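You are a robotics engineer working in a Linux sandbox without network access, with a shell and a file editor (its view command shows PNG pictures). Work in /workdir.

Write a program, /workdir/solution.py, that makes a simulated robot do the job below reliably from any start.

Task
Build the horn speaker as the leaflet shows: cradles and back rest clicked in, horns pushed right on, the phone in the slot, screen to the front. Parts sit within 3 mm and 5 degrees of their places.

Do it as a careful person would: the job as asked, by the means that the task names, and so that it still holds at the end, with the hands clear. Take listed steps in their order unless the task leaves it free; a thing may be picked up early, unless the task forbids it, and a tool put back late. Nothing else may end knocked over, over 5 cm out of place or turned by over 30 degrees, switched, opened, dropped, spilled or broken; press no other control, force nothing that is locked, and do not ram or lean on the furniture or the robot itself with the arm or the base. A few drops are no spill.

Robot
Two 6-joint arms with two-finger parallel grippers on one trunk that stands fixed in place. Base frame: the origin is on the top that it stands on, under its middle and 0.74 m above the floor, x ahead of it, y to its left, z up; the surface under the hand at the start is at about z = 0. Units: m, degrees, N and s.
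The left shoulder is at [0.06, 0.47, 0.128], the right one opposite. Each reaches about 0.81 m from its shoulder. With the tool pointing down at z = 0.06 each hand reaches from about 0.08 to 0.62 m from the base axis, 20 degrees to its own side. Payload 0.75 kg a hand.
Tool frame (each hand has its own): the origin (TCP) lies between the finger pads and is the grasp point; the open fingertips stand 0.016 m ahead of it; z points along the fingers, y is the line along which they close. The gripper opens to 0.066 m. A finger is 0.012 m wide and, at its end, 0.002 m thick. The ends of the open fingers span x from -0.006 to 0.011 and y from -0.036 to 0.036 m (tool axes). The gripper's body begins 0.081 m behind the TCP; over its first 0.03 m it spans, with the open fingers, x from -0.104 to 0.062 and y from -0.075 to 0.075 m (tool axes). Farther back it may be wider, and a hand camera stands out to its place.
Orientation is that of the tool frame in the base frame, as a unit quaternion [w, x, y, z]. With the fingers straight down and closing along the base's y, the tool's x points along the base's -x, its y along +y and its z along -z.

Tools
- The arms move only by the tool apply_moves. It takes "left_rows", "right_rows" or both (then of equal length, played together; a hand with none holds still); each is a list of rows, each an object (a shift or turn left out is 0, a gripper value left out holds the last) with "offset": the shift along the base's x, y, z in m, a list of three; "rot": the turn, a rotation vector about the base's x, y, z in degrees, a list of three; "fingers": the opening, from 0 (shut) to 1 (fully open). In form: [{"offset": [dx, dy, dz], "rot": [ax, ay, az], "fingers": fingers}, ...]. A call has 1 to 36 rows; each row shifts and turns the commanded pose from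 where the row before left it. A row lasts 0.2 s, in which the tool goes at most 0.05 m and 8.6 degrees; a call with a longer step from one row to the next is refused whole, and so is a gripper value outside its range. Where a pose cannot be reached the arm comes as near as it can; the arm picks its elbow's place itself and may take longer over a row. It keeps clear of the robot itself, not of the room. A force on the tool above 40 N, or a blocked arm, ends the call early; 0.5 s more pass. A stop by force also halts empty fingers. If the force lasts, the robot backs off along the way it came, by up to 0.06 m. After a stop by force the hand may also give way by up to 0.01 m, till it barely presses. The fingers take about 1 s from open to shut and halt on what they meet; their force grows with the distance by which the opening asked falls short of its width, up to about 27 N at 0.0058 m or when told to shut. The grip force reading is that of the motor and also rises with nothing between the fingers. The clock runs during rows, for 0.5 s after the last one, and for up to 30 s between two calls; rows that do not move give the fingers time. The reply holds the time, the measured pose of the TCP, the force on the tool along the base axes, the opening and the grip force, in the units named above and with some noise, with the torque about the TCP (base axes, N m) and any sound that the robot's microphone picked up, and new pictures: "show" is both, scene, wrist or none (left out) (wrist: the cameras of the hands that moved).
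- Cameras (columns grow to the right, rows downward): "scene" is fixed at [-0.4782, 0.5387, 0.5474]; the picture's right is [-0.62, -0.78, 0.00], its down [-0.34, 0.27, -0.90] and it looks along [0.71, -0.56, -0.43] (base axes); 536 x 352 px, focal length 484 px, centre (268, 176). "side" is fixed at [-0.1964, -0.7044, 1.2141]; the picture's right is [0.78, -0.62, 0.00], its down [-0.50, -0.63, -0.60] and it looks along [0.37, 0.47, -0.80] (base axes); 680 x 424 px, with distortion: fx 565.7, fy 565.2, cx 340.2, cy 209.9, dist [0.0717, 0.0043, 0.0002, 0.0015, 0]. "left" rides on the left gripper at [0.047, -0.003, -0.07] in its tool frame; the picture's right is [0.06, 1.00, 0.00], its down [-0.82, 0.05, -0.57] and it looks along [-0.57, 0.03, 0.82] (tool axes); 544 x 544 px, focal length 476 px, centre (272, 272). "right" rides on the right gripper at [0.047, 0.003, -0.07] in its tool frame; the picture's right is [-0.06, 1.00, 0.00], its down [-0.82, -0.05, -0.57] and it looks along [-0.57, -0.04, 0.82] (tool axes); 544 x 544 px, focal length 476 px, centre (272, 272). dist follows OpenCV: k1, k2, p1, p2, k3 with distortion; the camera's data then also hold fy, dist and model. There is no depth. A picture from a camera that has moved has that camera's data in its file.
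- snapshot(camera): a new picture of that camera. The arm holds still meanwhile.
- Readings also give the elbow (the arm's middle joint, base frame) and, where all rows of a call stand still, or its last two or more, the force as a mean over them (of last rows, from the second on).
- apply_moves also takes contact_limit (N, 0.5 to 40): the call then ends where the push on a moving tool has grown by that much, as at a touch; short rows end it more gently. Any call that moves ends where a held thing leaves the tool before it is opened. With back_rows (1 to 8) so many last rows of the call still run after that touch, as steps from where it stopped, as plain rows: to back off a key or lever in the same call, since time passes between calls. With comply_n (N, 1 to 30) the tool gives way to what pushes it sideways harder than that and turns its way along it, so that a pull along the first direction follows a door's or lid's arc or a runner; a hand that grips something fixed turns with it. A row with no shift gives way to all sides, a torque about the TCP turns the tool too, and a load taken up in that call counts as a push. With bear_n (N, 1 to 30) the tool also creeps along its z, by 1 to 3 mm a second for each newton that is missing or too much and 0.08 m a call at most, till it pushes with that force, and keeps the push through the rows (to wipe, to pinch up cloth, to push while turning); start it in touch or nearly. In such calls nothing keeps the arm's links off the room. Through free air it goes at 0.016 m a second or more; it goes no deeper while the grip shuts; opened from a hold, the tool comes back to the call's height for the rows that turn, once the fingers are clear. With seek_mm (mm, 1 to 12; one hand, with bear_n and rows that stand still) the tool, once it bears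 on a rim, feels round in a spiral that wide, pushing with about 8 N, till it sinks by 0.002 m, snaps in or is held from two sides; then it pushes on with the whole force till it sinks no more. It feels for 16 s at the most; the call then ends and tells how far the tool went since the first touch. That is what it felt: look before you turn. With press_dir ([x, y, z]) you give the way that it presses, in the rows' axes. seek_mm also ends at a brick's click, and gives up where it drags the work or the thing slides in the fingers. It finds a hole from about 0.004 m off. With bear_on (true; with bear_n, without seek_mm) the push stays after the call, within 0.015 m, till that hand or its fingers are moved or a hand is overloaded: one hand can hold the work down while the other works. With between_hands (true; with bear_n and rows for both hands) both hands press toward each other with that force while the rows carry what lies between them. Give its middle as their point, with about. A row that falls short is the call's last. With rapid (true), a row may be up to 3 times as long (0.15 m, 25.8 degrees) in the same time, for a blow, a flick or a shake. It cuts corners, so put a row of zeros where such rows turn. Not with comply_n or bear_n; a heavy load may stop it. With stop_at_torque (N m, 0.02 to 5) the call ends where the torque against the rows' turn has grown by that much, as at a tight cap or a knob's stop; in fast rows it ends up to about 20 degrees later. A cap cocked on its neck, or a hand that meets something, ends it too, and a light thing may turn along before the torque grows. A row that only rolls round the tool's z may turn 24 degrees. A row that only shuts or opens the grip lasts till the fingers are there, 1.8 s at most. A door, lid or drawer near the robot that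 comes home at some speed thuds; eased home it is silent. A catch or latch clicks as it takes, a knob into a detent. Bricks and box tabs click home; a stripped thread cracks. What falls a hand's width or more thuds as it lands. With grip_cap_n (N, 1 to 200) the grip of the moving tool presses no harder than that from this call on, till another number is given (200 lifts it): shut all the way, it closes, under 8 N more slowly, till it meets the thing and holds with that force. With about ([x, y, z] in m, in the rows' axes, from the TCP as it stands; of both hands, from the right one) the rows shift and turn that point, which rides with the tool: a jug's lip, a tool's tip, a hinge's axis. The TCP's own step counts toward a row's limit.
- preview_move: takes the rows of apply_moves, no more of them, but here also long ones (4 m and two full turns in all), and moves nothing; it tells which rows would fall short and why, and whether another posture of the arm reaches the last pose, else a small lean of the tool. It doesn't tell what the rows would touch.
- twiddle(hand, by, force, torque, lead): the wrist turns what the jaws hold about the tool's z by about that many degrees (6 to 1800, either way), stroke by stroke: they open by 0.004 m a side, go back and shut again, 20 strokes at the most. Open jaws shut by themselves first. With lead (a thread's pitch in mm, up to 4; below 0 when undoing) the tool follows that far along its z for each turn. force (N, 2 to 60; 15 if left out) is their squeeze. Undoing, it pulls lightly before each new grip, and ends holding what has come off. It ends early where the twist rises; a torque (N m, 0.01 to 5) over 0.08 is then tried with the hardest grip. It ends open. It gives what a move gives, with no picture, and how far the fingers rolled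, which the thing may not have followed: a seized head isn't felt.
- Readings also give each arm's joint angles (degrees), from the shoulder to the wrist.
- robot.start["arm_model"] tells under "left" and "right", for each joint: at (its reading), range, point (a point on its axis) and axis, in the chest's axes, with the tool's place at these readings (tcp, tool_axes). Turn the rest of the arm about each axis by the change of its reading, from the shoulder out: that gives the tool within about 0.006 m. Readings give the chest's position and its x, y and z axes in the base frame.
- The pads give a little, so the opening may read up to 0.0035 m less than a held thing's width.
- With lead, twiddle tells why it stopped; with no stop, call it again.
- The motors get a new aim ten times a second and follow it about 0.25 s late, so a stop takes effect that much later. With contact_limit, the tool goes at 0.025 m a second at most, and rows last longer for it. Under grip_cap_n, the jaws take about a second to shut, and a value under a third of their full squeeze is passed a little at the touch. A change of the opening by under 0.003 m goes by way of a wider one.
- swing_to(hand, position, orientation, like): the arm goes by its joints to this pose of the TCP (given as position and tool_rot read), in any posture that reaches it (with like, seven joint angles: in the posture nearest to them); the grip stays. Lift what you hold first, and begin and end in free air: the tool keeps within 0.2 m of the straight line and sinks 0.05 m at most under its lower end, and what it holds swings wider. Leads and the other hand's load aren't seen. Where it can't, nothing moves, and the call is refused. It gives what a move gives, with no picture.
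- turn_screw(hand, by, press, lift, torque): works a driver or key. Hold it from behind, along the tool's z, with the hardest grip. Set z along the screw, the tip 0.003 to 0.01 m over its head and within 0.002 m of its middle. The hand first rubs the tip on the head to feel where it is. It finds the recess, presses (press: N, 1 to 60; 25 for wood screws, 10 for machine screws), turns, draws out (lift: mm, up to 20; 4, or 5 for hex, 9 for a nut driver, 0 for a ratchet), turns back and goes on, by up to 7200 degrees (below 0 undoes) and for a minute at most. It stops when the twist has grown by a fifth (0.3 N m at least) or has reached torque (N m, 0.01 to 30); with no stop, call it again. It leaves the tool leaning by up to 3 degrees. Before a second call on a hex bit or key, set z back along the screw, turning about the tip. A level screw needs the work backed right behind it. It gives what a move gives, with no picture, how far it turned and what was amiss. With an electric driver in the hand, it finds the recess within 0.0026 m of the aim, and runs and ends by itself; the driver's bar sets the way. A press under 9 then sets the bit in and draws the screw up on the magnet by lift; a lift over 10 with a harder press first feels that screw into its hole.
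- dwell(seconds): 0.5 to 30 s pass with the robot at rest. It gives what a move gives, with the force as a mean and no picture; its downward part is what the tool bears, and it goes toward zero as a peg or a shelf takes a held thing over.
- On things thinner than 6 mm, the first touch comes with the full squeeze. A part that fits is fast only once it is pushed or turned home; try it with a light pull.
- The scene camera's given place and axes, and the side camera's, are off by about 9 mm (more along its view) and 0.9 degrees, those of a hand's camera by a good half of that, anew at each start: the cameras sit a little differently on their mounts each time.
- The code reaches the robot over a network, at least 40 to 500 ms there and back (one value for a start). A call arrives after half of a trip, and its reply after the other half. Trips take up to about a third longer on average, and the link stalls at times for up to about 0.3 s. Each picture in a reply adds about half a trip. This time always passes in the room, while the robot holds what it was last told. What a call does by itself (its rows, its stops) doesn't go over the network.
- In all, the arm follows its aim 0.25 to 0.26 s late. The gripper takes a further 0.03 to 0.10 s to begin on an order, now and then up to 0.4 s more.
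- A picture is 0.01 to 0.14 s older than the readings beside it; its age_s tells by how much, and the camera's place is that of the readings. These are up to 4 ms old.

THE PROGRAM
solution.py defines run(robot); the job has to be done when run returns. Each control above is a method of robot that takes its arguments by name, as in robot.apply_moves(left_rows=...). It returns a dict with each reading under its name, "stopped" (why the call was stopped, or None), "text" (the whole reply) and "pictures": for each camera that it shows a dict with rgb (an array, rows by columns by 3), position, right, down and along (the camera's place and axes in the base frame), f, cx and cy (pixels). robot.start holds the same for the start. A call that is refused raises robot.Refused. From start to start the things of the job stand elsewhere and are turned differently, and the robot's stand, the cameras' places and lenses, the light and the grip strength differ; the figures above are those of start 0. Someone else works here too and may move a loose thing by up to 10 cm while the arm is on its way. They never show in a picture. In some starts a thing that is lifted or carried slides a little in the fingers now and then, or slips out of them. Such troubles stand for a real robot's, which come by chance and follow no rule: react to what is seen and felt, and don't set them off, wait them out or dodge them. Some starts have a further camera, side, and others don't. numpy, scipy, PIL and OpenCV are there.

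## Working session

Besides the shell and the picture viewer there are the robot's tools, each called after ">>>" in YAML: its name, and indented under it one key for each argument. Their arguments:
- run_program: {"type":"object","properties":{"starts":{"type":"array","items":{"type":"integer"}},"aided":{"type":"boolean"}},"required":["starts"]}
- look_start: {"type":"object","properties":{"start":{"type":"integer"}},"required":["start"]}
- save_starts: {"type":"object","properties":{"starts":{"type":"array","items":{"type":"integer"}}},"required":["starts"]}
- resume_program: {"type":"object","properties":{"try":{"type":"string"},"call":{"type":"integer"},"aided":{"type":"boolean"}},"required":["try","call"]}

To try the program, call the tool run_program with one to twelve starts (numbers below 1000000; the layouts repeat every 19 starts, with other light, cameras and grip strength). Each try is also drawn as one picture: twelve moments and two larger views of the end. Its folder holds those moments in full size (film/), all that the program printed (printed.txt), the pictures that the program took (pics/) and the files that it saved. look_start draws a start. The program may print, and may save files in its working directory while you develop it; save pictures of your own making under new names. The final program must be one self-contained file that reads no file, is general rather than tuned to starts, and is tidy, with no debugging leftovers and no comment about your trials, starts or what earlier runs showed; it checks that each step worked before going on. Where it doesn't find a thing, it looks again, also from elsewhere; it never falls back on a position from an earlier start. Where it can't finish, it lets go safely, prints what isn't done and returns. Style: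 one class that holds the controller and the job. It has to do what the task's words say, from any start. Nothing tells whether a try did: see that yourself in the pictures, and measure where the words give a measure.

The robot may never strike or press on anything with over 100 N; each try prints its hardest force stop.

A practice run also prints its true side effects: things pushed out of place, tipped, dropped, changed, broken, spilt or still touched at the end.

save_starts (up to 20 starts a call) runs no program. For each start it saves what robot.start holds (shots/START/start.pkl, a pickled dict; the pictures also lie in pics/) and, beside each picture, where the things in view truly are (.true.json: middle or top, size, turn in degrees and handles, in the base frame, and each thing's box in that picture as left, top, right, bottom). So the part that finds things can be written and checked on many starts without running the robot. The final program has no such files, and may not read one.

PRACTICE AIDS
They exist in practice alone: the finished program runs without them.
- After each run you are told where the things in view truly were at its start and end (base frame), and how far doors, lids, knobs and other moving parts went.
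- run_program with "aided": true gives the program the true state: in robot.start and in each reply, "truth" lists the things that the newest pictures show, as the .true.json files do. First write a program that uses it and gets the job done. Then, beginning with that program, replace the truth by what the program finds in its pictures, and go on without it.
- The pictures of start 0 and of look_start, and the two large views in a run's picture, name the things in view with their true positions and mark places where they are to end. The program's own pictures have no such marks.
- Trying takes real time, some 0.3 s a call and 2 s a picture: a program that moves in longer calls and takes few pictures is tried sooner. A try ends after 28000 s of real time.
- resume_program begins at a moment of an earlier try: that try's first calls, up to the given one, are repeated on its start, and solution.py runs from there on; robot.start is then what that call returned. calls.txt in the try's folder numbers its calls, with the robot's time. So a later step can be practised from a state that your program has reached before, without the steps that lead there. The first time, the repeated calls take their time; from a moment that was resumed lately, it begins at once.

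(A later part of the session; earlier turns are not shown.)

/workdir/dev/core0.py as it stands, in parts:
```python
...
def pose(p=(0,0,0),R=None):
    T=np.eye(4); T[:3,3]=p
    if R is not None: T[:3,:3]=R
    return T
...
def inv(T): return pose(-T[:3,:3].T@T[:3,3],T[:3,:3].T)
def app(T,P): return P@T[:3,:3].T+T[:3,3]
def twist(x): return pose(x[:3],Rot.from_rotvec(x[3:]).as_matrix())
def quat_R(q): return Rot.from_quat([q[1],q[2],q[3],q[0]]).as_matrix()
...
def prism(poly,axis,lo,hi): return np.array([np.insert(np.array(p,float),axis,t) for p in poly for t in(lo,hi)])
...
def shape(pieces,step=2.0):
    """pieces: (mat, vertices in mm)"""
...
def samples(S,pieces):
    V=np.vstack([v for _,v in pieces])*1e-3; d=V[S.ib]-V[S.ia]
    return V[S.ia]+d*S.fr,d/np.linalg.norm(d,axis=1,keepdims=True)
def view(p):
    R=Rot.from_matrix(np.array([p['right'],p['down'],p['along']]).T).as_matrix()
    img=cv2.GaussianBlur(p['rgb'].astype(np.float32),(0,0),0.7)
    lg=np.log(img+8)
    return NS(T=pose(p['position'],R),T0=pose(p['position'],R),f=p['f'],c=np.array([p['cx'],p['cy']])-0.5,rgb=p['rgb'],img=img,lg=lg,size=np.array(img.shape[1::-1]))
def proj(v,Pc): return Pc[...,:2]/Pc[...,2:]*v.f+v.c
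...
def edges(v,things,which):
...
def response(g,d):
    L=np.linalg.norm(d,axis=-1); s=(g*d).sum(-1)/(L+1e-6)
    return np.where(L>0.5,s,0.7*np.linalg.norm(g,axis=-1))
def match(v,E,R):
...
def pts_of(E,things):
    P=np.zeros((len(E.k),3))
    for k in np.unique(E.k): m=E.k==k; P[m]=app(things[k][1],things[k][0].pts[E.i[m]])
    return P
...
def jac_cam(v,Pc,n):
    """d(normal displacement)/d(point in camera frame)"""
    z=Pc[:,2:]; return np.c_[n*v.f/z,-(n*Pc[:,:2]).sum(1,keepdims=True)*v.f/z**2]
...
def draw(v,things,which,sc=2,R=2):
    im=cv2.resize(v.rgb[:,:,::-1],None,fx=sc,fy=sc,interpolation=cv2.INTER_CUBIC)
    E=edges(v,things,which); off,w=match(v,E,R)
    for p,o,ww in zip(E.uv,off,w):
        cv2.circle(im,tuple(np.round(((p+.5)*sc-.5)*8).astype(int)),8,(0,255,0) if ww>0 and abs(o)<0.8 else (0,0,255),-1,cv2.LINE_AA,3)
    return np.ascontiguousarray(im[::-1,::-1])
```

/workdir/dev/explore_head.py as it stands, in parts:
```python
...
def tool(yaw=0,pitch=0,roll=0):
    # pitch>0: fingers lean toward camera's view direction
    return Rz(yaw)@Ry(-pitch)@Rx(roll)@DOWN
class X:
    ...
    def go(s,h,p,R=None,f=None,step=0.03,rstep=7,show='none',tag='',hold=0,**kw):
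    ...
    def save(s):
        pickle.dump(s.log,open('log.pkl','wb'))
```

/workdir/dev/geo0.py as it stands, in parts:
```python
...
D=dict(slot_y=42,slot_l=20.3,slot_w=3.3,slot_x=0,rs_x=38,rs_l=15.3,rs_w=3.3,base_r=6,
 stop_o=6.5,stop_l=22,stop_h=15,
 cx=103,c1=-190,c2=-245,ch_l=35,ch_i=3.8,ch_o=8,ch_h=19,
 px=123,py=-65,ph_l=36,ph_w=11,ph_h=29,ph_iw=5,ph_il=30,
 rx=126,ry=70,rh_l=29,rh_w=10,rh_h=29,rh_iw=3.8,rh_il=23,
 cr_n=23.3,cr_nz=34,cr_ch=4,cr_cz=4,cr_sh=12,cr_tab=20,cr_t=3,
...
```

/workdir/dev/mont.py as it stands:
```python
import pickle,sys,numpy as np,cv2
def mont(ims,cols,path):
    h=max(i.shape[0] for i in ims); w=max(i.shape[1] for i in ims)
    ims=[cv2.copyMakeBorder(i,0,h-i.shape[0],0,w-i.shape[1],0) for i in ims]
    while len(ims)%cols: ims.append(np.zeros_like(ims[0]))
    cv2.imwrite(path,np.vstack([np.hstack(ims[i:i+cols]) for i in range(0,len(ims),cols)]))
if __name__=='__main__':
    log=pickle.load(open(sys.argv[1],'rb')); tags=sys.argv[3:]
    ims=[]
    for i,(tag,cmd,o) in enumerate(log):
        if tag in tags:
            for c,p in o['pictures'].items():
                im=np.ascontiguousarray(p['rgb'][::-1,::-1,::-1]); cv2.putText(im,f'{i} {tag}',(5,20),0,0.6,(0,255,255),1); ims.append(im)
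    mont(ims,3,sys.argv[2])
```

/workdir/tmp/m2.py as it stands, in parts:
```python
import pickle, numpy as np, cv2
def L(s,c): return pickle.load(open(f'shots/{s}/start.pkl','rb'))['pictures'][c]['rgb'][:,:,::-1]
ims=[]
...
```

View /workdir/tmp/a.png

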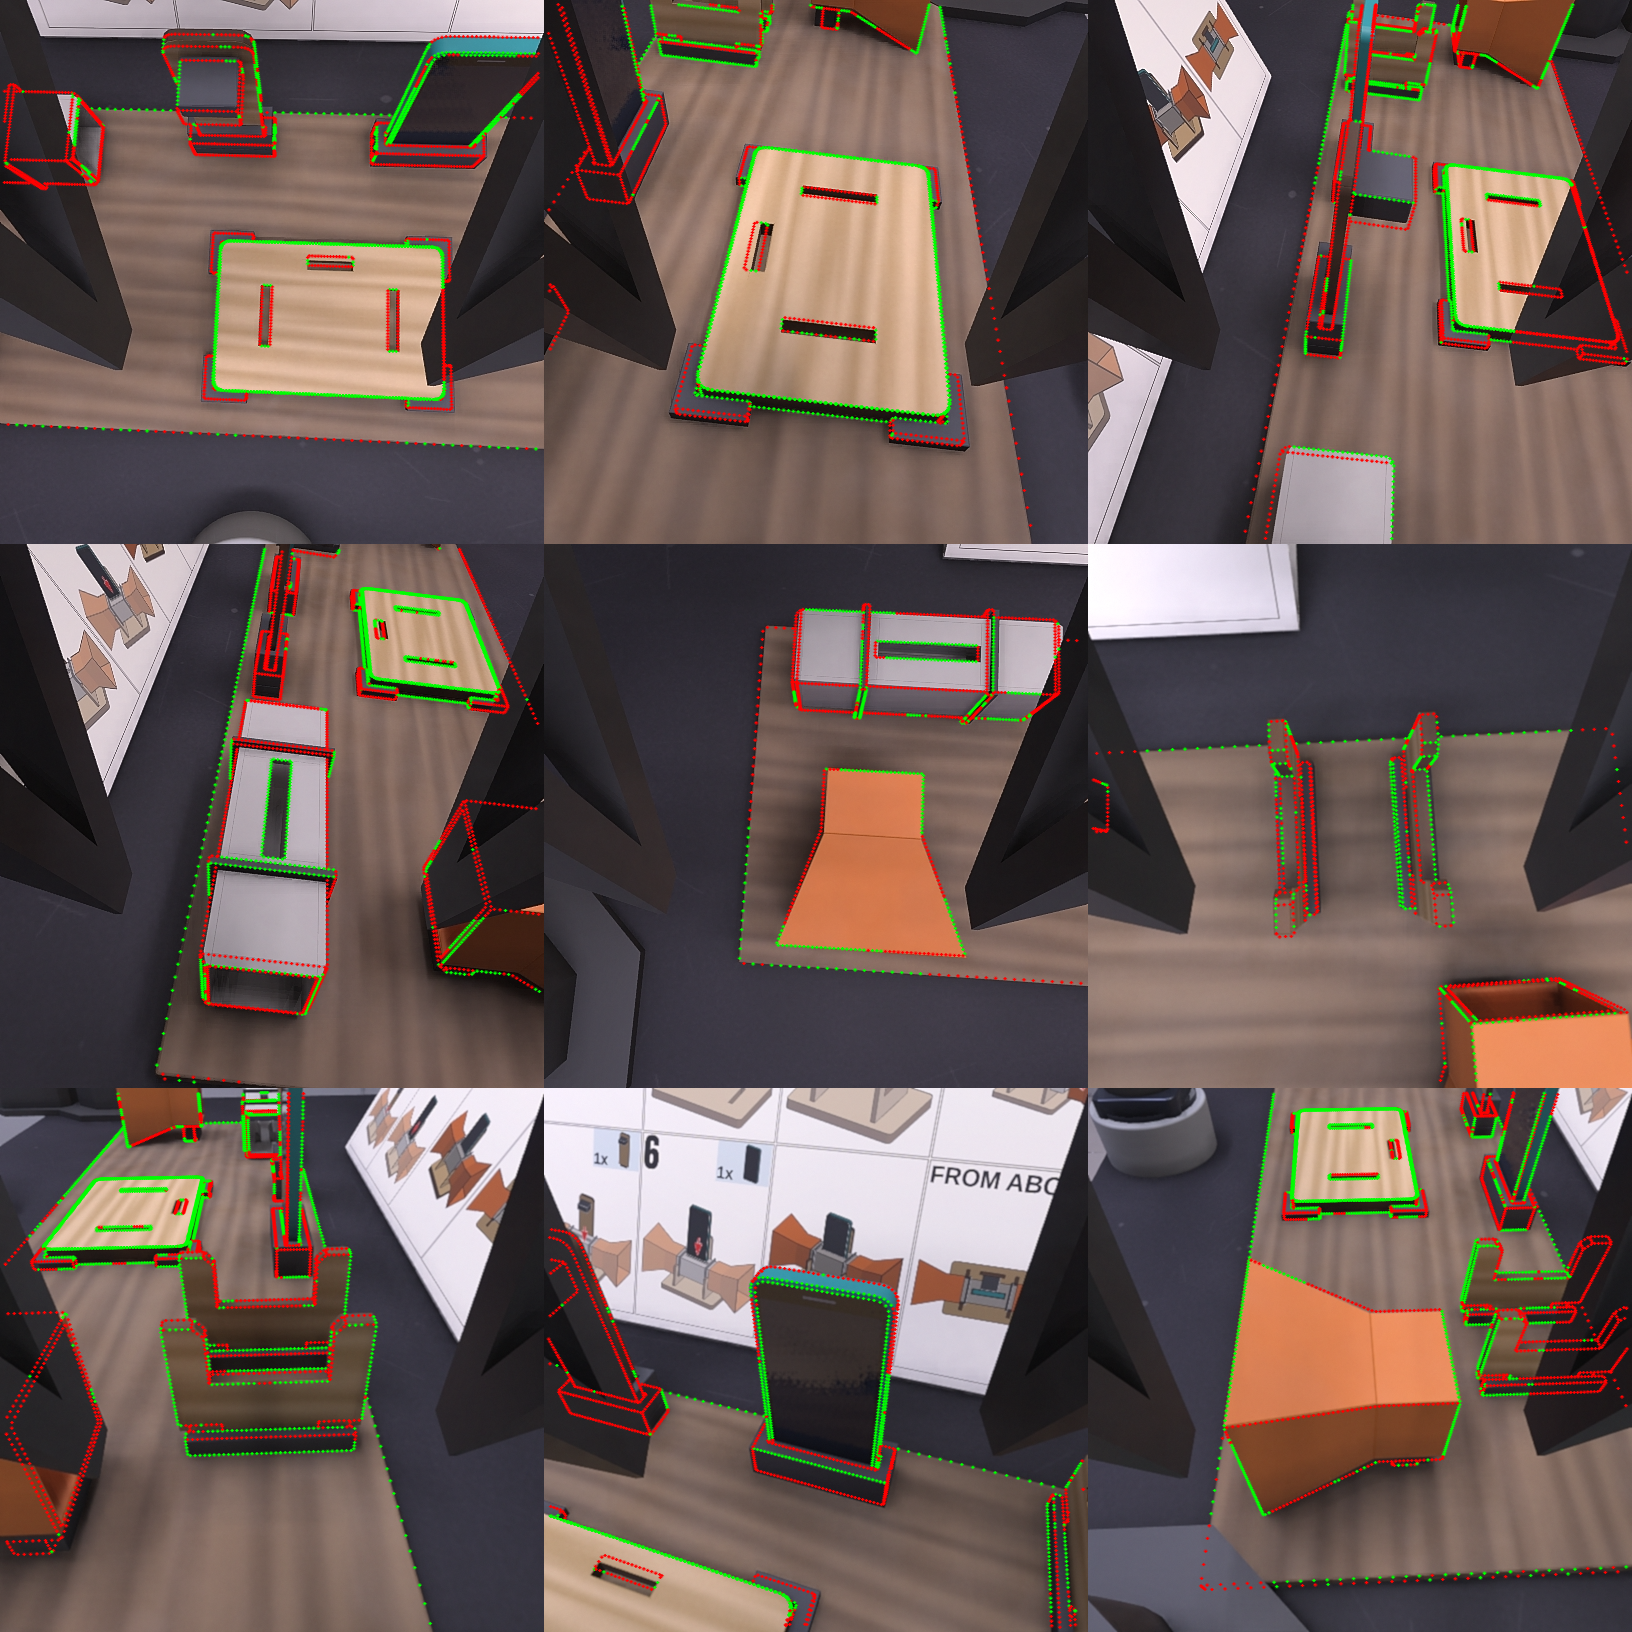

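```bash
cd /workdir; cat dev/explore_head.py > solution.py; cat >> solution.py <<'E'
def reach(h,p,R):
    W=np.array(p)-0.2*R[:,2]; S=np.array([0.06,0.47 if h=='left' else -0.47,0.128]); return np.linalg.norm(W-S)
def run(robot):
    x=X(robot); by=-0.045
    def look(h,t,d,yaw,pitch,tag,**kw):
        R=tool(yaw,pitch); al=R@np.array([-0.57,0,0.82]); p=np.array(t)-d*al-R@np.array([0.047,0,-0.07])
        if reach(h,p,R)>0.6: print('skip',tag); return
        x.look(h,t,d,yaw,pitch,tag,**kw)
    x.go('right',[0.25,-0.35,0.25],tool(0,0),tag='r0')
    x.go('left',[0.22,0.1,0.25],tool(0,0),tag='l0')
    # fingers over the leaflet
    for f in (1,0.7,0.4,0.1,0): x.go('left',[0.3,0.03,0.22],tool(0,10),f=f,show='wrist',tag='fl',hold=5)
    x.go('left',[0.22,0.1,0.25],tool(0,0),tag='l0')
    look('left',[0.18,by,0.02],0.16,-30,0,'L')
    look('left',[0.18,by,0.02],0.2,-60,10,'L',f=1)
    look('left',[0.2,by,0.02],0.26,-90,10,'L')
    look('left',[0.293,by+0.07,0.07],0.2,-30,10,'L')
    look('left',[0.293,by+0.07,0.07],0.2,0,15,'L')
    look('left',[0.293,by+0.07,0.07],0.23,-70,15,'L')
    look('left',[0.293,0.2,0.04],0.2,-20,0,'L')
    look('left',[0.25,0.2,0.04],0.25,-130,0,'L')
    look('left',[0.171,0.23,0.05],0.24,-90,10,'L')
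    x.go('left',[0.22,0.15,0.25],tool(-45,0),tag='l0')
    x.go('left',[0.22,0.15,0.25],tool(45,0),tag='l0')
    look('left',[0.171,0.23,0.05],0.24,90,10,'L')
    look('left',[0.293,0.2,0.04],0.24,60,0,'L')
    x.go('left',[0.25,0.25,0.25],tool(0,0),tag='l0')
    for f in (1,0.7,0.4,0.1,0): x.go('right',[0.3,-0.1,0.22],tool(0,10),f=f,show='wrist',tag='fr',hold=5)
    x.go('right',[0.2,-0.15,0.25],tool(0,0),tag='r0')
    look('right',[0.18,by,0.02],0.16,30,0,'R')
    look('right',[0.18,by,0.02],0.2,0,-10,'R',f=1)
    look('right',[0.2,by,0.02],0.26,90,10,'R')
    look('right',[0.293,by-0.065,0.07],0.22,45,10,'R')
    look('right',[0.283,-0.26,0.04],0.2,45,0,'R')
    look('right',[0.283,-0.26,0.04],0.26,0,0,'R')
    x.go('right',[0.283,by-0.19,0.16],tool(0,0),tag='r0',f=0.5,show='wrist',hold=4)
    x.go('right',[0.283,by-0.19,0.09],tool(0,0),tag='pre',f=0.5,show='wrist',hold=2)
    x.go('right',[0.283,by-0.19,0.045],tool(0,0),tag='pre2',f=0.5,show='wrist',hold=2,step=0.01)
    x.go('right',[0.283,by-0.19,0.045],tool(0,0),tag='grip',f=0,show='wrist',hold=2)
    print(x.last['text'])
    x.go('right',[0.283,by-0.19,0.16],tool(0,0),tag='lift',show='wrist',hold=2,step=0.015)
    x.go('right',[0.18,by-0.042,0.16],tool(0,0),tag='over',hold=2)
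    x.go('right',[0.18,by-0.042,0.075],tool(0,0),tag='over',show='wrist',hold=2)
    x.go('left',[0.18,0.25,0.25],tool(-90,10),tag='l0')
    look('left',[0.18,by-0.042,0.05],0.24,-90,25,'see')
    look('left',[0.18,by-0.042,0.12],0.33,-90,45,'see')
    x.go('right',[0.18,by-0.042,0.14],tool(0,0),tag='up',hold=2)
    x.go('left',[0.18,0.2,0.17],tool(-90,55),tag='see',show='wrist',hold=2)
    x.go('right',[0.18,by-0.042,0.14],tool(90,0),tag='up',hold=2)
    x.go('left',[0.18,0.2,0.17],tool(-90,55),tag='see',show='wrist',hold=2)
    x.save()
E
```

```text
(no output)
```

>>> run_program:
  starts: [5]
  aided: true

```text
start 5: the program ran to its end; ended at 111 s after 48 calls; force stops 0; side effects: sp cheek0 is still touched; picture: runs/004_start5/film.png
truly, at the start (base frame, m): grey sound duct middle [0.293, 0.2, 0.035], turned -90.0 degrees; orange horn middle [0.17, 0.23, 0.053], turned -90.0 degrees; orange horn middle [0.171, -0.32, 0.053], turned -90.0 degrees; teal phone middle [0.303, -0.11, 0.071], turned -90.0 degrees; notched cradle middle [0.283, -0.235, 0.04], turned -90.0 degrees; notched cradle middle [0.283, -0.29, 0.04], turned -90.0 degrees; padded back rest middle [0.293, 0.025, 0.073], turned -90.0 degrees; speaker parts board middle [0.215, -0.045, 0.022], turned -90.0 degrees; speaker leaflet middle [0.487, -0.028, 0.133], turned -90.0 degrees; slotted speaker base middle [0.18, -0.045, 0.015], turned -90.0 degrees
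truly, at the end (base frame, m): grey sound duct middle [0.293, 0.2, 0.035], turned -90.0 degrees; orange horn middle [0.17, 0.23, 0.053], turned -90.0 degrees; orange horn middle [0.17, -0.32, 0.053], turned -90.0 degrees; teal phone middle [0.303, -0.11, 0.071], turned -90.0 degrees; notched cradle middle [0.175, -0.083, 0.124], turned 2.0 degrees; notched cradle middle [0.283, -0.29, 0.04], turned -90.0 degrees; padded back rest middle [0.292, 0.025, 0.073], turned -90.0 degrees; slotted speaker base middle [0.18, -0.045, 0.015], turned -90.0 degrees; speaker parts board middle [0.215, -0.045, 0.022], turned -90.0 degrees; speaker leaflet middle [0.487, -0.028, 0.133], turned -90.0 degrees
1.4] open 0.0329 stop None
pre right t 84.5 cmd [ 0.283 -0.235  0.09 ] err [-0.6  1.3  5.3] [ 0.3 -1.   0. ] F [1.2, 0.4, 1.0] open 0.0329 stop None
pre2 right t 86.5 cmd [ 0.283 -0.235  0.045] err [-1.   1.   6.9] [ 0.3 -1.   0.1] F [-0.3, 0.8, 0.9] open 0.0329 stop None
grip right t 88.2 cmd [ 0.283 -0.235  0.045] err [-0.7 -2.6  5.5] [-0.1 -0.8 -0.2] F [-1.8, -3.3, 7.1] open 0.0049 stop None
time_s: 88.2
left_position: [0.2489, 0.2484, 0.2555]
left_tool_rot: [-0.003, 0.003, 1.0, -0.004]
left_wrist_force: [-0.9, -0.6, -0.4]
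left_mean force: [0.22, -0.59, -0.14]
left_wrist_torque: [0.01, -0.01, -0.01]
left_opening: 0.0664
left_gripper_force: 0.2
left_joint angles: [49.2, -12.8, 0.0, 98.8, 0.5, 94.0, 48.9]
left_elbow: [0.0539, 0.4754, 0.4335]
right_position: [0.2823, -0.2376, 0.0505]
right_tool_rot: [0.007, 0.002, 1.0, -0.001]
right_wrist_force: [-1.8, -3.3, 7.1]
right_mean force: [-0.79, -2.55, 4.76]
right_wrist_torque: [-0.15, 0.02, -0.11]
right_opening: 0.0049
right_gripper_force: 30.1
right_joint angles: [46.6, 3.1, 0.0, 122.4, -0.7, 54.0, 47.2]
right_elbow: [0.1157, -0.4159, 0.425]
right joints allow a turn about the tool's z of: [120.0, -220.0]
chest position: [-0.0001, -0.0, 0.128]
chest axes: [[1.0, 0.0, 0.0001], [0.0, 1.0, -0.0001], [-0.0001, 0.0001, 1.0]]
lift right t 90.8 cmd [ 0.283 -0.235  0.16 ] err [-0.5 -2.4 -4.6] [-0.9  0.1 -0.3] F [0.5, -1.1, -1.4] open 0.0048 stop None
over right t 93.3 cmd [ 0.18  -0.087  0.16 ] err [-0.1 -4.  -0.2] [-0.7 -0.7  0.1] F [-0.7, -3.5, -0.7] open 0.0048 stop None
over right t 94.9 cmd [ 0.18  -0.087  0.075] err [ 0.9 -0.3  5.1] [ 0.2 -0.9  0.2] F [0.4, 0.6, 1.4] open 0.0048 stop None
l0 left t 98.2 cmd [0.18 0.25 0.25] err [ 0.3 -0.8  6.7] [0.2 1.6 0.3] F [0.6, -0.6, 1.2] open 0.0664 stop None
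see left t 100.8 cmd [0.18  0.048 0.127] err [-2.   5.   0.3] [ 1.3  1.6 -0.4] F [-0.6, 2.7, -0.6] open 0.0664 stop None
see left t 102.7 cmd [0.18   0.1546 0.1621] err [-3.  -3.1  4.9] [ 0.4  1.2 -1.2] F [0.7, -2.7, -0.2] open 0.0664 stop None
up right t 104.3 cmd [ 0.18  -0.087  0.14 ] err [ 0.1 -3.9 -7.8] [-1.8 -0.3  0. ] F [-0.3, -0.1, -2.3] open 0.0048 stop None
see left t 105.7 cmd [0.18 0.2  0.17] err [-1.3 -1.8  6.7] [ 0.2  1.1 -1.4] F [1.6, -1.6, 1.3] open 0.0664 stop None
up right t 109.4 cmd [ 0.18  -0.087  0.14 ] err [-1.6 -2.9 -5.1] [-1.   1.3  0. ] F [0.8, -0.3, -2.0] open 0.0048 stop None
see left t 110.6 cmd [0.18 0.2  0.17] err [-1.5 -1.6  6.3] [ 0.2  1.2 -1.4] F [0.4, -1.6, 0.3] open 0.0664 stop None
```

```bash
cd /workdir; R=$(ls -d runs/* | tail -1); python3 dev/mont.py $R/log.pkl tmp/a.png pre pre2 grip lift over see; python3 dev/mont.py $R/log.pkl tmp/b.png fl; grep -A25 ^grip $R/printed.txt | grep -v left_ | head -30; grep skip $R/printed.txt
```

```text
grip right t 88.2 cmd [ 0.283 -0.235  0.045] err [-0.7 -2.6  5.5] [-0.1 -0.8 -0.2] F [-1.8, -3.3, 7.1] open 0.0049 stop None
time_s: 88.2
right_position: [0.2823, -0.2376, 0.0505]
right_tool_rot: [0.007, 0.002, 1.0, -0.001]
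right_wrist_force: [-1.8, -3.3, 7.1]
right_mean force: [-0.79, -2.55, 4.76]
right_wrist_torque: [-0.15, 0.02, -0.11]
right_opening: 0.0049
right_gripper_force: 30.1
right_joint angles: [46.6, 3.1, 0.0, 122.4, -0.7, 54.0, 47.2]
right_elbow: [0.1157, -0.4159, 0.425]
right joints allow a turn about the tool's z of: [120.0, -220.0]
chest position: [-0.0001, -0.0, 0.128]
chest axes: [[1.0, 0.0, 0.0001], [0.0, 1.0, -0.0001], [-0.0001, 0.0001, 1.0]]
lift right t 90.8 cmd [ 0.283 -0.235  0.16 ] err [-0.5 -2.4 -4.6] [-0.9  0.1 -0.3] F [0.5, -1.1, -1.4] open 0.0048 stop None
over right t 93.3 cmd [ 0.18  -0.087  0.16 ] err [-0.1 -4.  -0.2] [-0.7 -0.7  0.1] F [-0.7, -3.5, -0.7] open 0.0048 stop None
over right t 94.9 cmd [ 0.18  -0.087  0.075] err [ 0.9 -0.3  5.1] [ 0.2 -0.9  0.2] F [0.4, 0.6, 1.4] open 0.0048 stop None
```

View /workdir/tmp/a.png

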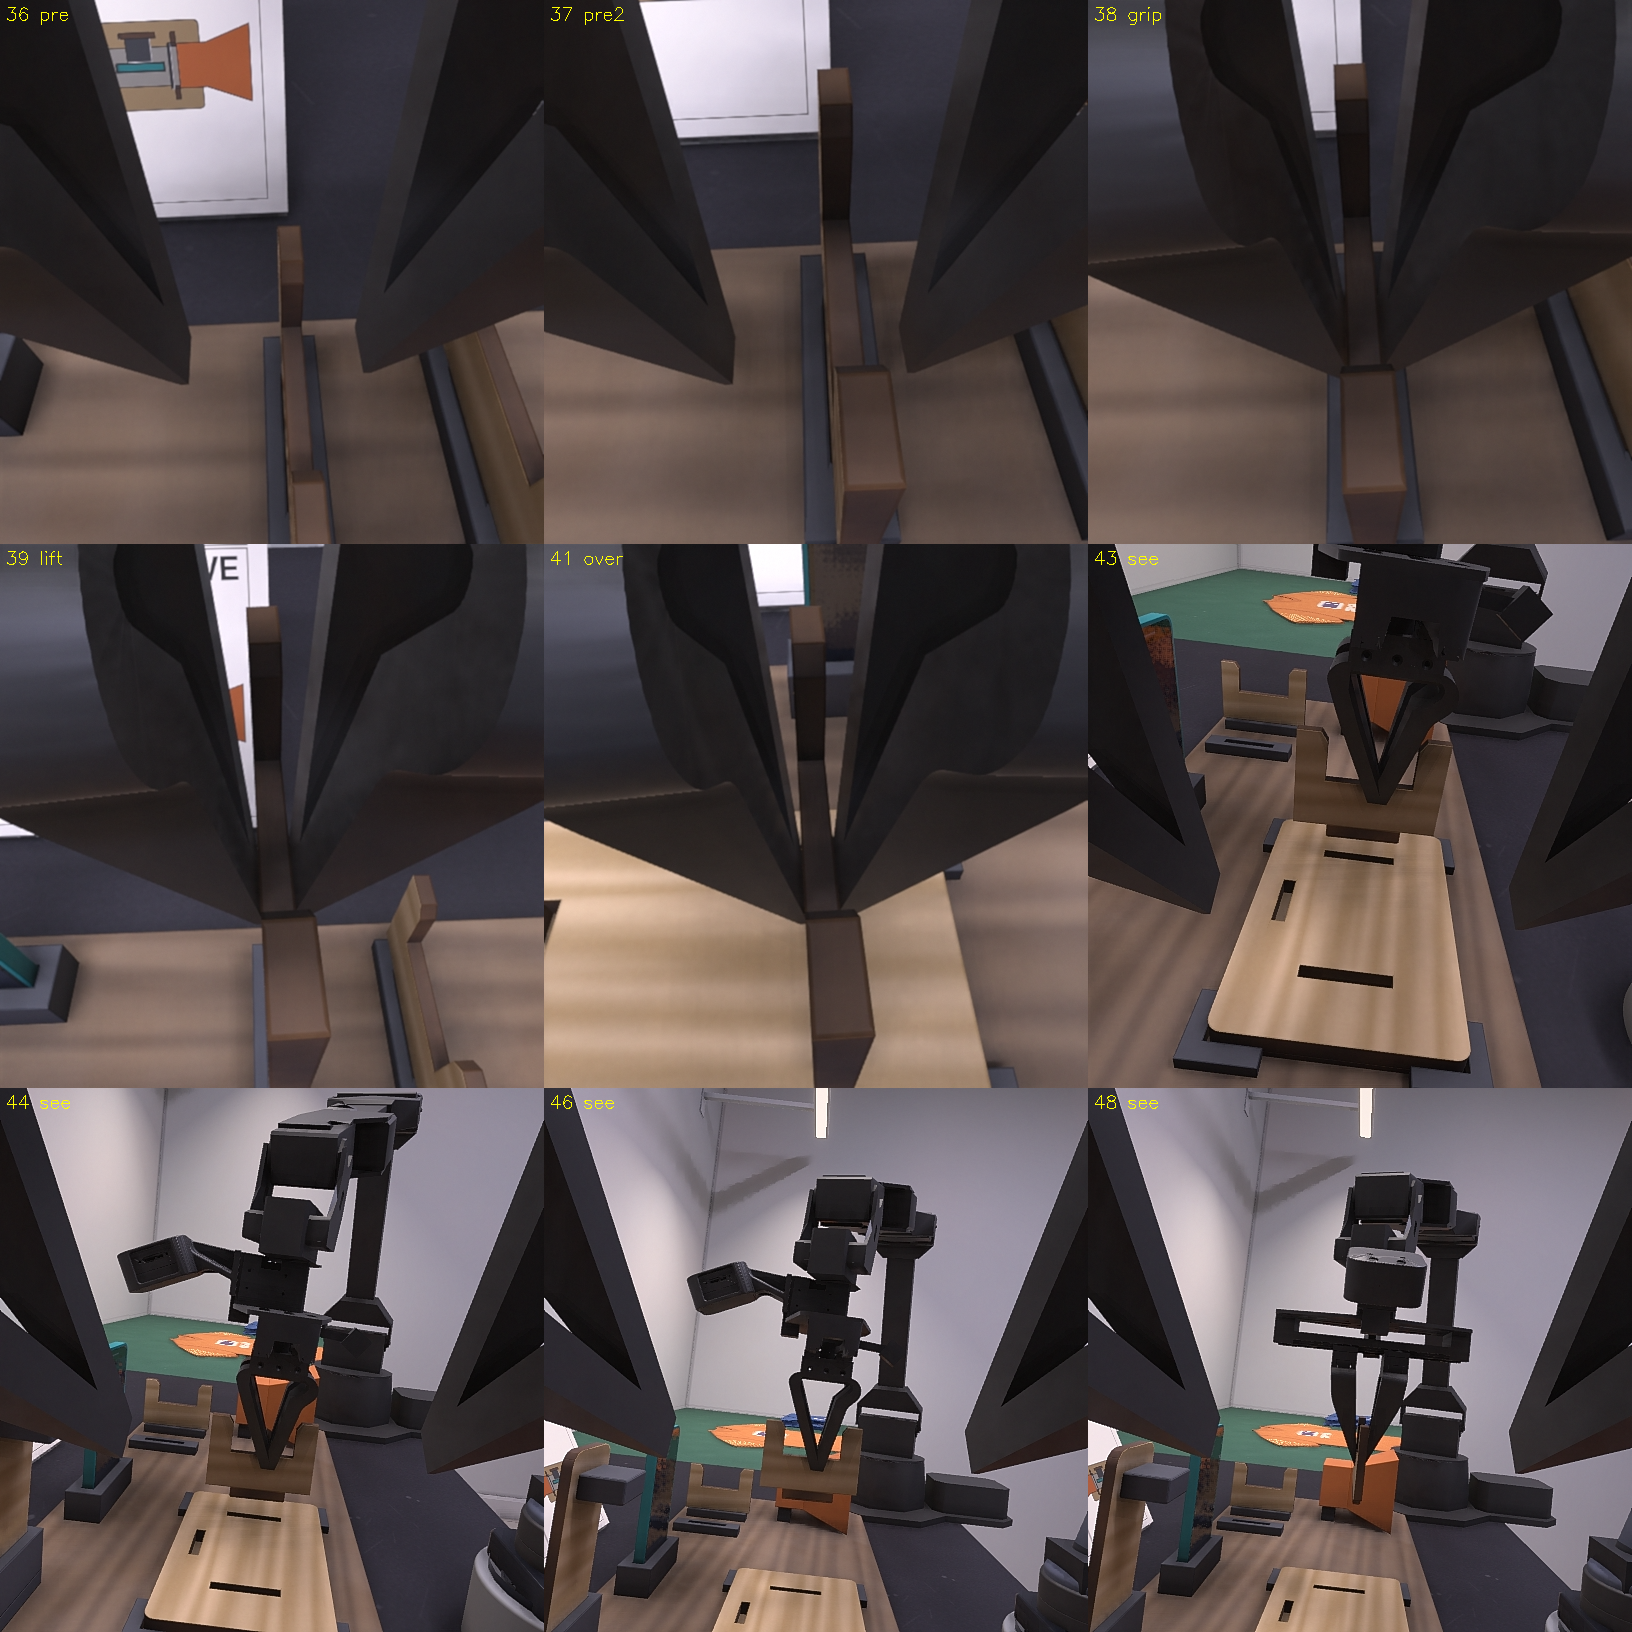

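```bash
cd /workdir
cat > tmp/z.py <<'E'
import pickle,cv2,numpy as np,sys
sys.path.insert(0,'dev')
from mont import mont
log=pickle.load(open('runs/004_start5/log.pkl','rb'))
print([(i,t) for i,(t,_,o) in enumerate(log) if o['pictures']])
def im(i,g=0.6): return (255*(np.ascontiguousarray(list(log[i][2]['pictures'].values())[0]['rgb'][::-1,::-1,::-1])/255)**g).astype(np.uint8)
def crop(I,x,y,w): return cv2.resize(I[y:y+w,x:x+w],(544,544),interpolation=cv2.INTER_CUBIC)
mont([im(3),im(5),im(7),crop(im(43),200,100,230),crop(im(46),120,120,320),crop(im(48),120,120,320)],3,'tmp/a.png')
for i in range(3,8): print(log[i][2]['left_opening'])
E
python3 tmp/z.py
```

```text
[(0, 'start'), (3, 'fl'), (4, 'fl'), (5, 'fl'), (6, 'fl'), (7, 'fl'), (9, 'L'), (10, 'L'), (11, 'L'), (12, 'L'), (13, 'L'), (14, 'L'), (15, 'L'), (16, 'L'), (17, 'L'), (20, 'L'), (21, 'L'), (23, 'fr'), (24, 'fr'), (25, 'fr'), (26, 'fr'), (27, 'fr'), (29, 'R'), (30, 'R'), (31, 'R'), (32, 'R'), (33, 'R'), (34, 'R'), (35, 'r0'), (36, 'pre'), (37, 'pre2'), (38, 'grip'), (39, 'lift'), (41, 'over'), (43, 'see'), (44, 'see'), (46, 'see'), (48, 'see')]
0.0662
0.0459
0.0259
0.006
0.0001
```

View /workdir/tmp/a.png

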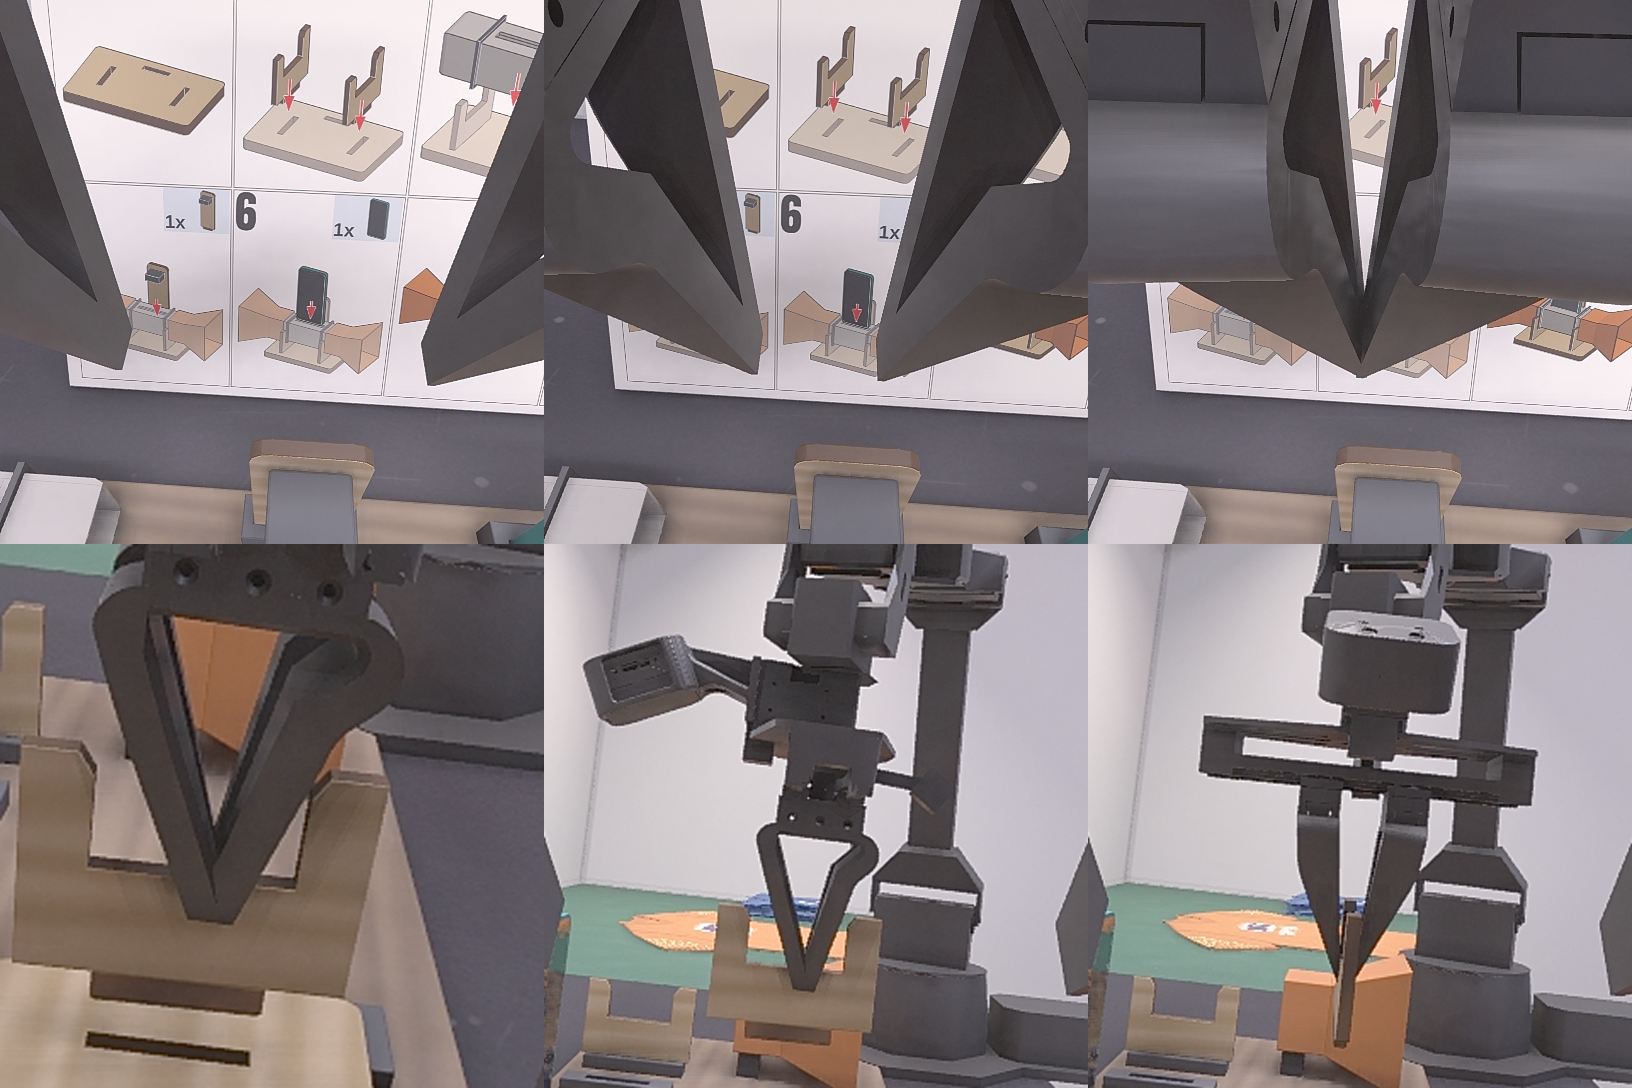

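```bash
cd /workdir; cat >> dev/geo0.py <<'E'
D.update(ft0=-3,ft1=5.5,ftz=16,fty=0,ftw=2,fb0=-22,fyi=5,fyo=20,fm1=23,fmi=3.5,fmo=19,fbx=33)
def finger(d,s):
    d=NS(**d); y=d.fty
    A=np.array([(d.ft0,y,d.ftz),(d.ft1,y,d.ftz),(d.ft0,y+d.ftw,d.ftz),(d.ft1,y+d.ftw,d.ftz),(d.fb0,d.fyi,-50),(d.fb0,d.fyo,-50),(d.fm1,d.fmi,-30),(d.fm1,d.fmo,-30),(d.fm1,d.fyi+.5,-50),(d.fm1,d.fyo,-50)])
    B=prism([(d.fm1-1,-28),(d.fbx-3,-36),(d.fbx,-43),(d.fbx-2,-52),(18,-60),(18,-81),(-15,-81),(d.fb0,-50)],1,d.fyi+.5,d.fyo+1)
    return [('finger',A*[1,s,1]),('finger',B*[1,s,1])]
def fingerP(d): return finger(d,1)
def fingerN(d): return finger(d,-1)
def tool_T(o,h): return pose(o[h+'_position'],quat_R(o[h+'_tool_rot']))
E
cat > tmp/f2.py <<'E'
import sys,pickle,time; sys.path.insert(0,'dev')
from geo0 import *
import core0
from mont import mont
log=pickle.load(open('runs/004_start5/log.pkl','rb'))
# fingers in tool frame; table is replaced by a bright background
core0.ALB[0]=np.log([200,200,200])
groups=[]
for h,idx in (('left',(3,4,5,6,10,11,13)),('right',(23,24,25,26,30,31))):
    g=[]
    for i in idx:
        o=log[i][2]; v=view(o['pictures'][h]); v.T=inv(tool_T(o,h))@v.T; v.open=o[h+'_opening']; g.append(v)
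    groups.append(g)
for s in range(20):
  if s in (4,5,8,9,10,11,15,3,6,7,12,13,14,19):
    o=pickle.load(open(f'shots/{s}/start.pkl','rb')); h='left'
    v=view(o['pictures'][h]); v.T=inv(tool_T(o,h))@v.T; v.open=o[h+'_opening']; groups.append([v])
for g in groups: g[0].N=g[0].T.copy()
print(np.round(groups[0][0].T,4),np.round(groups[1][0].T,4))
names=['ft0','ft1','ftz','fty','ftw','fb0','fyi','fyo','fm1','fmi','fmo']
def th(v,S): return [(S[0],pose((0,v.open/2,0))),(S[1],pose((0,-v.open/2,0)))]
S=[shape(fingerP(D),1),shape(fingerN(D),1)]
for g in groups:
    v=g[0]; E=edges(v,th(v,S),(0,1)); P=pts_of(E,th(v,S)); keep=(P[:,2]>-0.02)&(np.abs(E.d).max(1)>1); P=P[keep]; n=E.n[keep]; d=E.d[keep]
    b=cv2.GaussianBlur(v.lg,(0,0),3); G=np.dstack([cv2.Sobel(b,-1,1,0),cv2.Sobel(b,-1,0,1)])
    st=np.arange(-8,8.1,1)*1e-3; W=np.array([(a,b_,c) for a in st for b_ in st for c in np.arange(-12,12.1,2)*1e-3])
    uv=proj(v,app(inv(v.T),P)[None]-W[:,None]); uv=np.clip(np.round(uv).astype(int),0,543); gg=G[uv[...,1],uv[...,0]]
    s=response(gg[...,:3]*n[:,:1]+gg[...,3:]*n[:,1:],d).clip(0); sc=(s/(s+.5)).mean(1); j=sc.argmax()
    T=v.T@pose(W[j])
    for v in g: v.T=T
D0=dict(D)
for R in (14,12,10,8,6,5,4,3,3,2,2,2):
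    S=[shape(fingerP(D),1),shape(fingerN(D),1)]
    dS=[[ (samples(S[k],f({**D,nm:D[nm]+.01}))[0]-S[k].pts)/.01 for nm in names] for k,f in enumerate((fingerP,fingerN))]
    n=len(names)+6*len(groups); Js=[];offs=[];ws=[]
    for gi,g in enumerate(groups):
        for v in g:
            t=th(v,S); E=edges(v,t,(0,1)); off,w=match(v,E,R); P=pts_of(E,t); Pc=app(inv(v.T),P); a=jac_cam(v,Pc,E.n)
            w=w*(P[:,2]>-0.027)*(np.abs(E.d).max(1)>1)
            J=np.zeros((len(a),n)); J[:,len(names)+6*gi:len(names)+6*gi+6]=np.c_[a,np.cross(Pc,a)]
            aw=a@v.T[:3,:3].T
            for k in(0,1):
                m=E.k==k
                for j in range(len(names)): J[m,j]=(aw[m]*dS[k][j][E.i[m]]).sum(1)
            Js.append(J);offs.append(off);ws.append(w)
    J=np.vstack(Js);off=np.concatenate(offs);w=np.concatenate(ws)*0.2
    pr=np.r_[[1/(0.05 if nm=='ftz' else 5)**2 for nm in names],np.tile([1/0.003**2]*3+[1/0.006**2]*3,len(groups))]
    x0=np.r_[[D0[nm]-D[nm] for nm in names],np.concatenate([np.r_[(M:=inv(g[0].N)@g[0].T)[:3,3],Rot.from_matrix(M[:3,:3]).as_rotvec()] for g in groups])]
    x=np.zeros(n)
    for it in range(5):
        r=off-J@x; W=w/(1+(r/(0.25*R))**2); x=np.linalg.solve(J.T@(J*W[:,None])+np.diag(pr),J.T@(W*off)+pr*x0)
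    for j,nm in enumerate(names): D[nm]+=x[j]
    for gi,g in enumerate(groups):
        T=g[0].T@inv(twist(x[len(names)+6*gi:][:6]))
        for v in g: v.T=T
print({k:round(float(D[k]),2) for k in names}, np.median(np.abs(r[w>0])))
for g in groups:
    M=inv(g[0].N)@g[0].T; print(np.round(M[:3,3]*1000,1),np.round(Rot.from_matrix(M[:3,:3]).as_rotvec(degrees=True),2))
pickle.dump(({k:D[k] for k in names},groups[0][0].T,groups[1][0].T),open('tmp/fing.pkl','wb'))
mont([draw(v,th(v,S),(0,1),1) for v in (groups[0][0],groups[0][2],groups[0][3],groups[1][1],groups[4][0],groups[7][0])],3,'tmp/a.png')
E
python3 tmp/f2.py
```

```text
[[ 0.0614 -0.8169 -0.5734  0.0473]
 [ 0.9981  0.051   0.0342 -0.0026]
 [ 0.0012 -0.5745  0.8185 -0.0689]
 [ 0.      0.      0.      1.    ]] [[-0.0575 -0.8175 -0.573   0.0466]
 [ 0.9983 -0.0464 -0.034   0.0035]
 [ 0.0012 -0.574   0.8188 -0.07  ]
 [ 0.      0.      0.      1.    ]]
{'ft0': 0.28, 'ft1': 10.3, 'ftz': 16.0, 'fty': 1.56, 'ftw': -1.6, 'fb0': -23.83, 'fyi': 6.61, 'fyo': 20.0, 'fm1': 19.39, 'fmi': 4.12, 'fmo': 21.53} 0.20443244733553034
[  0.7   4.2 -12.7] [-0.21 -0.17  0.45]
[-0.2 -0.2  1.5] [-0.46 -0.2   0.39]
[ 2.2 -1.9 -4.3] [0.11 0.21 0.05]
[-1.2  1.3  2.1] [ 0.   -0.07 -0.15]
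[ 0.6 -3.2 -5. ] [-0.08  0.1   0.13]
[ 1.8 -3.5 11. ] [0.23 0.28 0.2 ]
[3.7 2.4 1.5] [0.12 0.03 0.04]
[ 4.3  0.5 -4.4] [ 0.05  0.07 -0.17]
[5.7 2.  4.4] [-0.04  0.17  0.16]
[ 0.6 -0.  -4. ] [ 0.23 -0.05 -0.02]
[-0.   1.8 -0.9] [ 0.14 -0.13  0.01]
[ 3.5  0.5 -5. ] [-0.07  0.13 -0.01]
[-2.3 10.1  1.1] [-0.1  -0.12 -0.29]
[ 0.4 -1.3  1.6] [-0.09  0.02  0.1 ]
[-5.8  1.   4.7] [-0.17  0.02  0.58]
[ 4.9 -4.9 -0.4] [ 0.11  0.02 -0.13]
```

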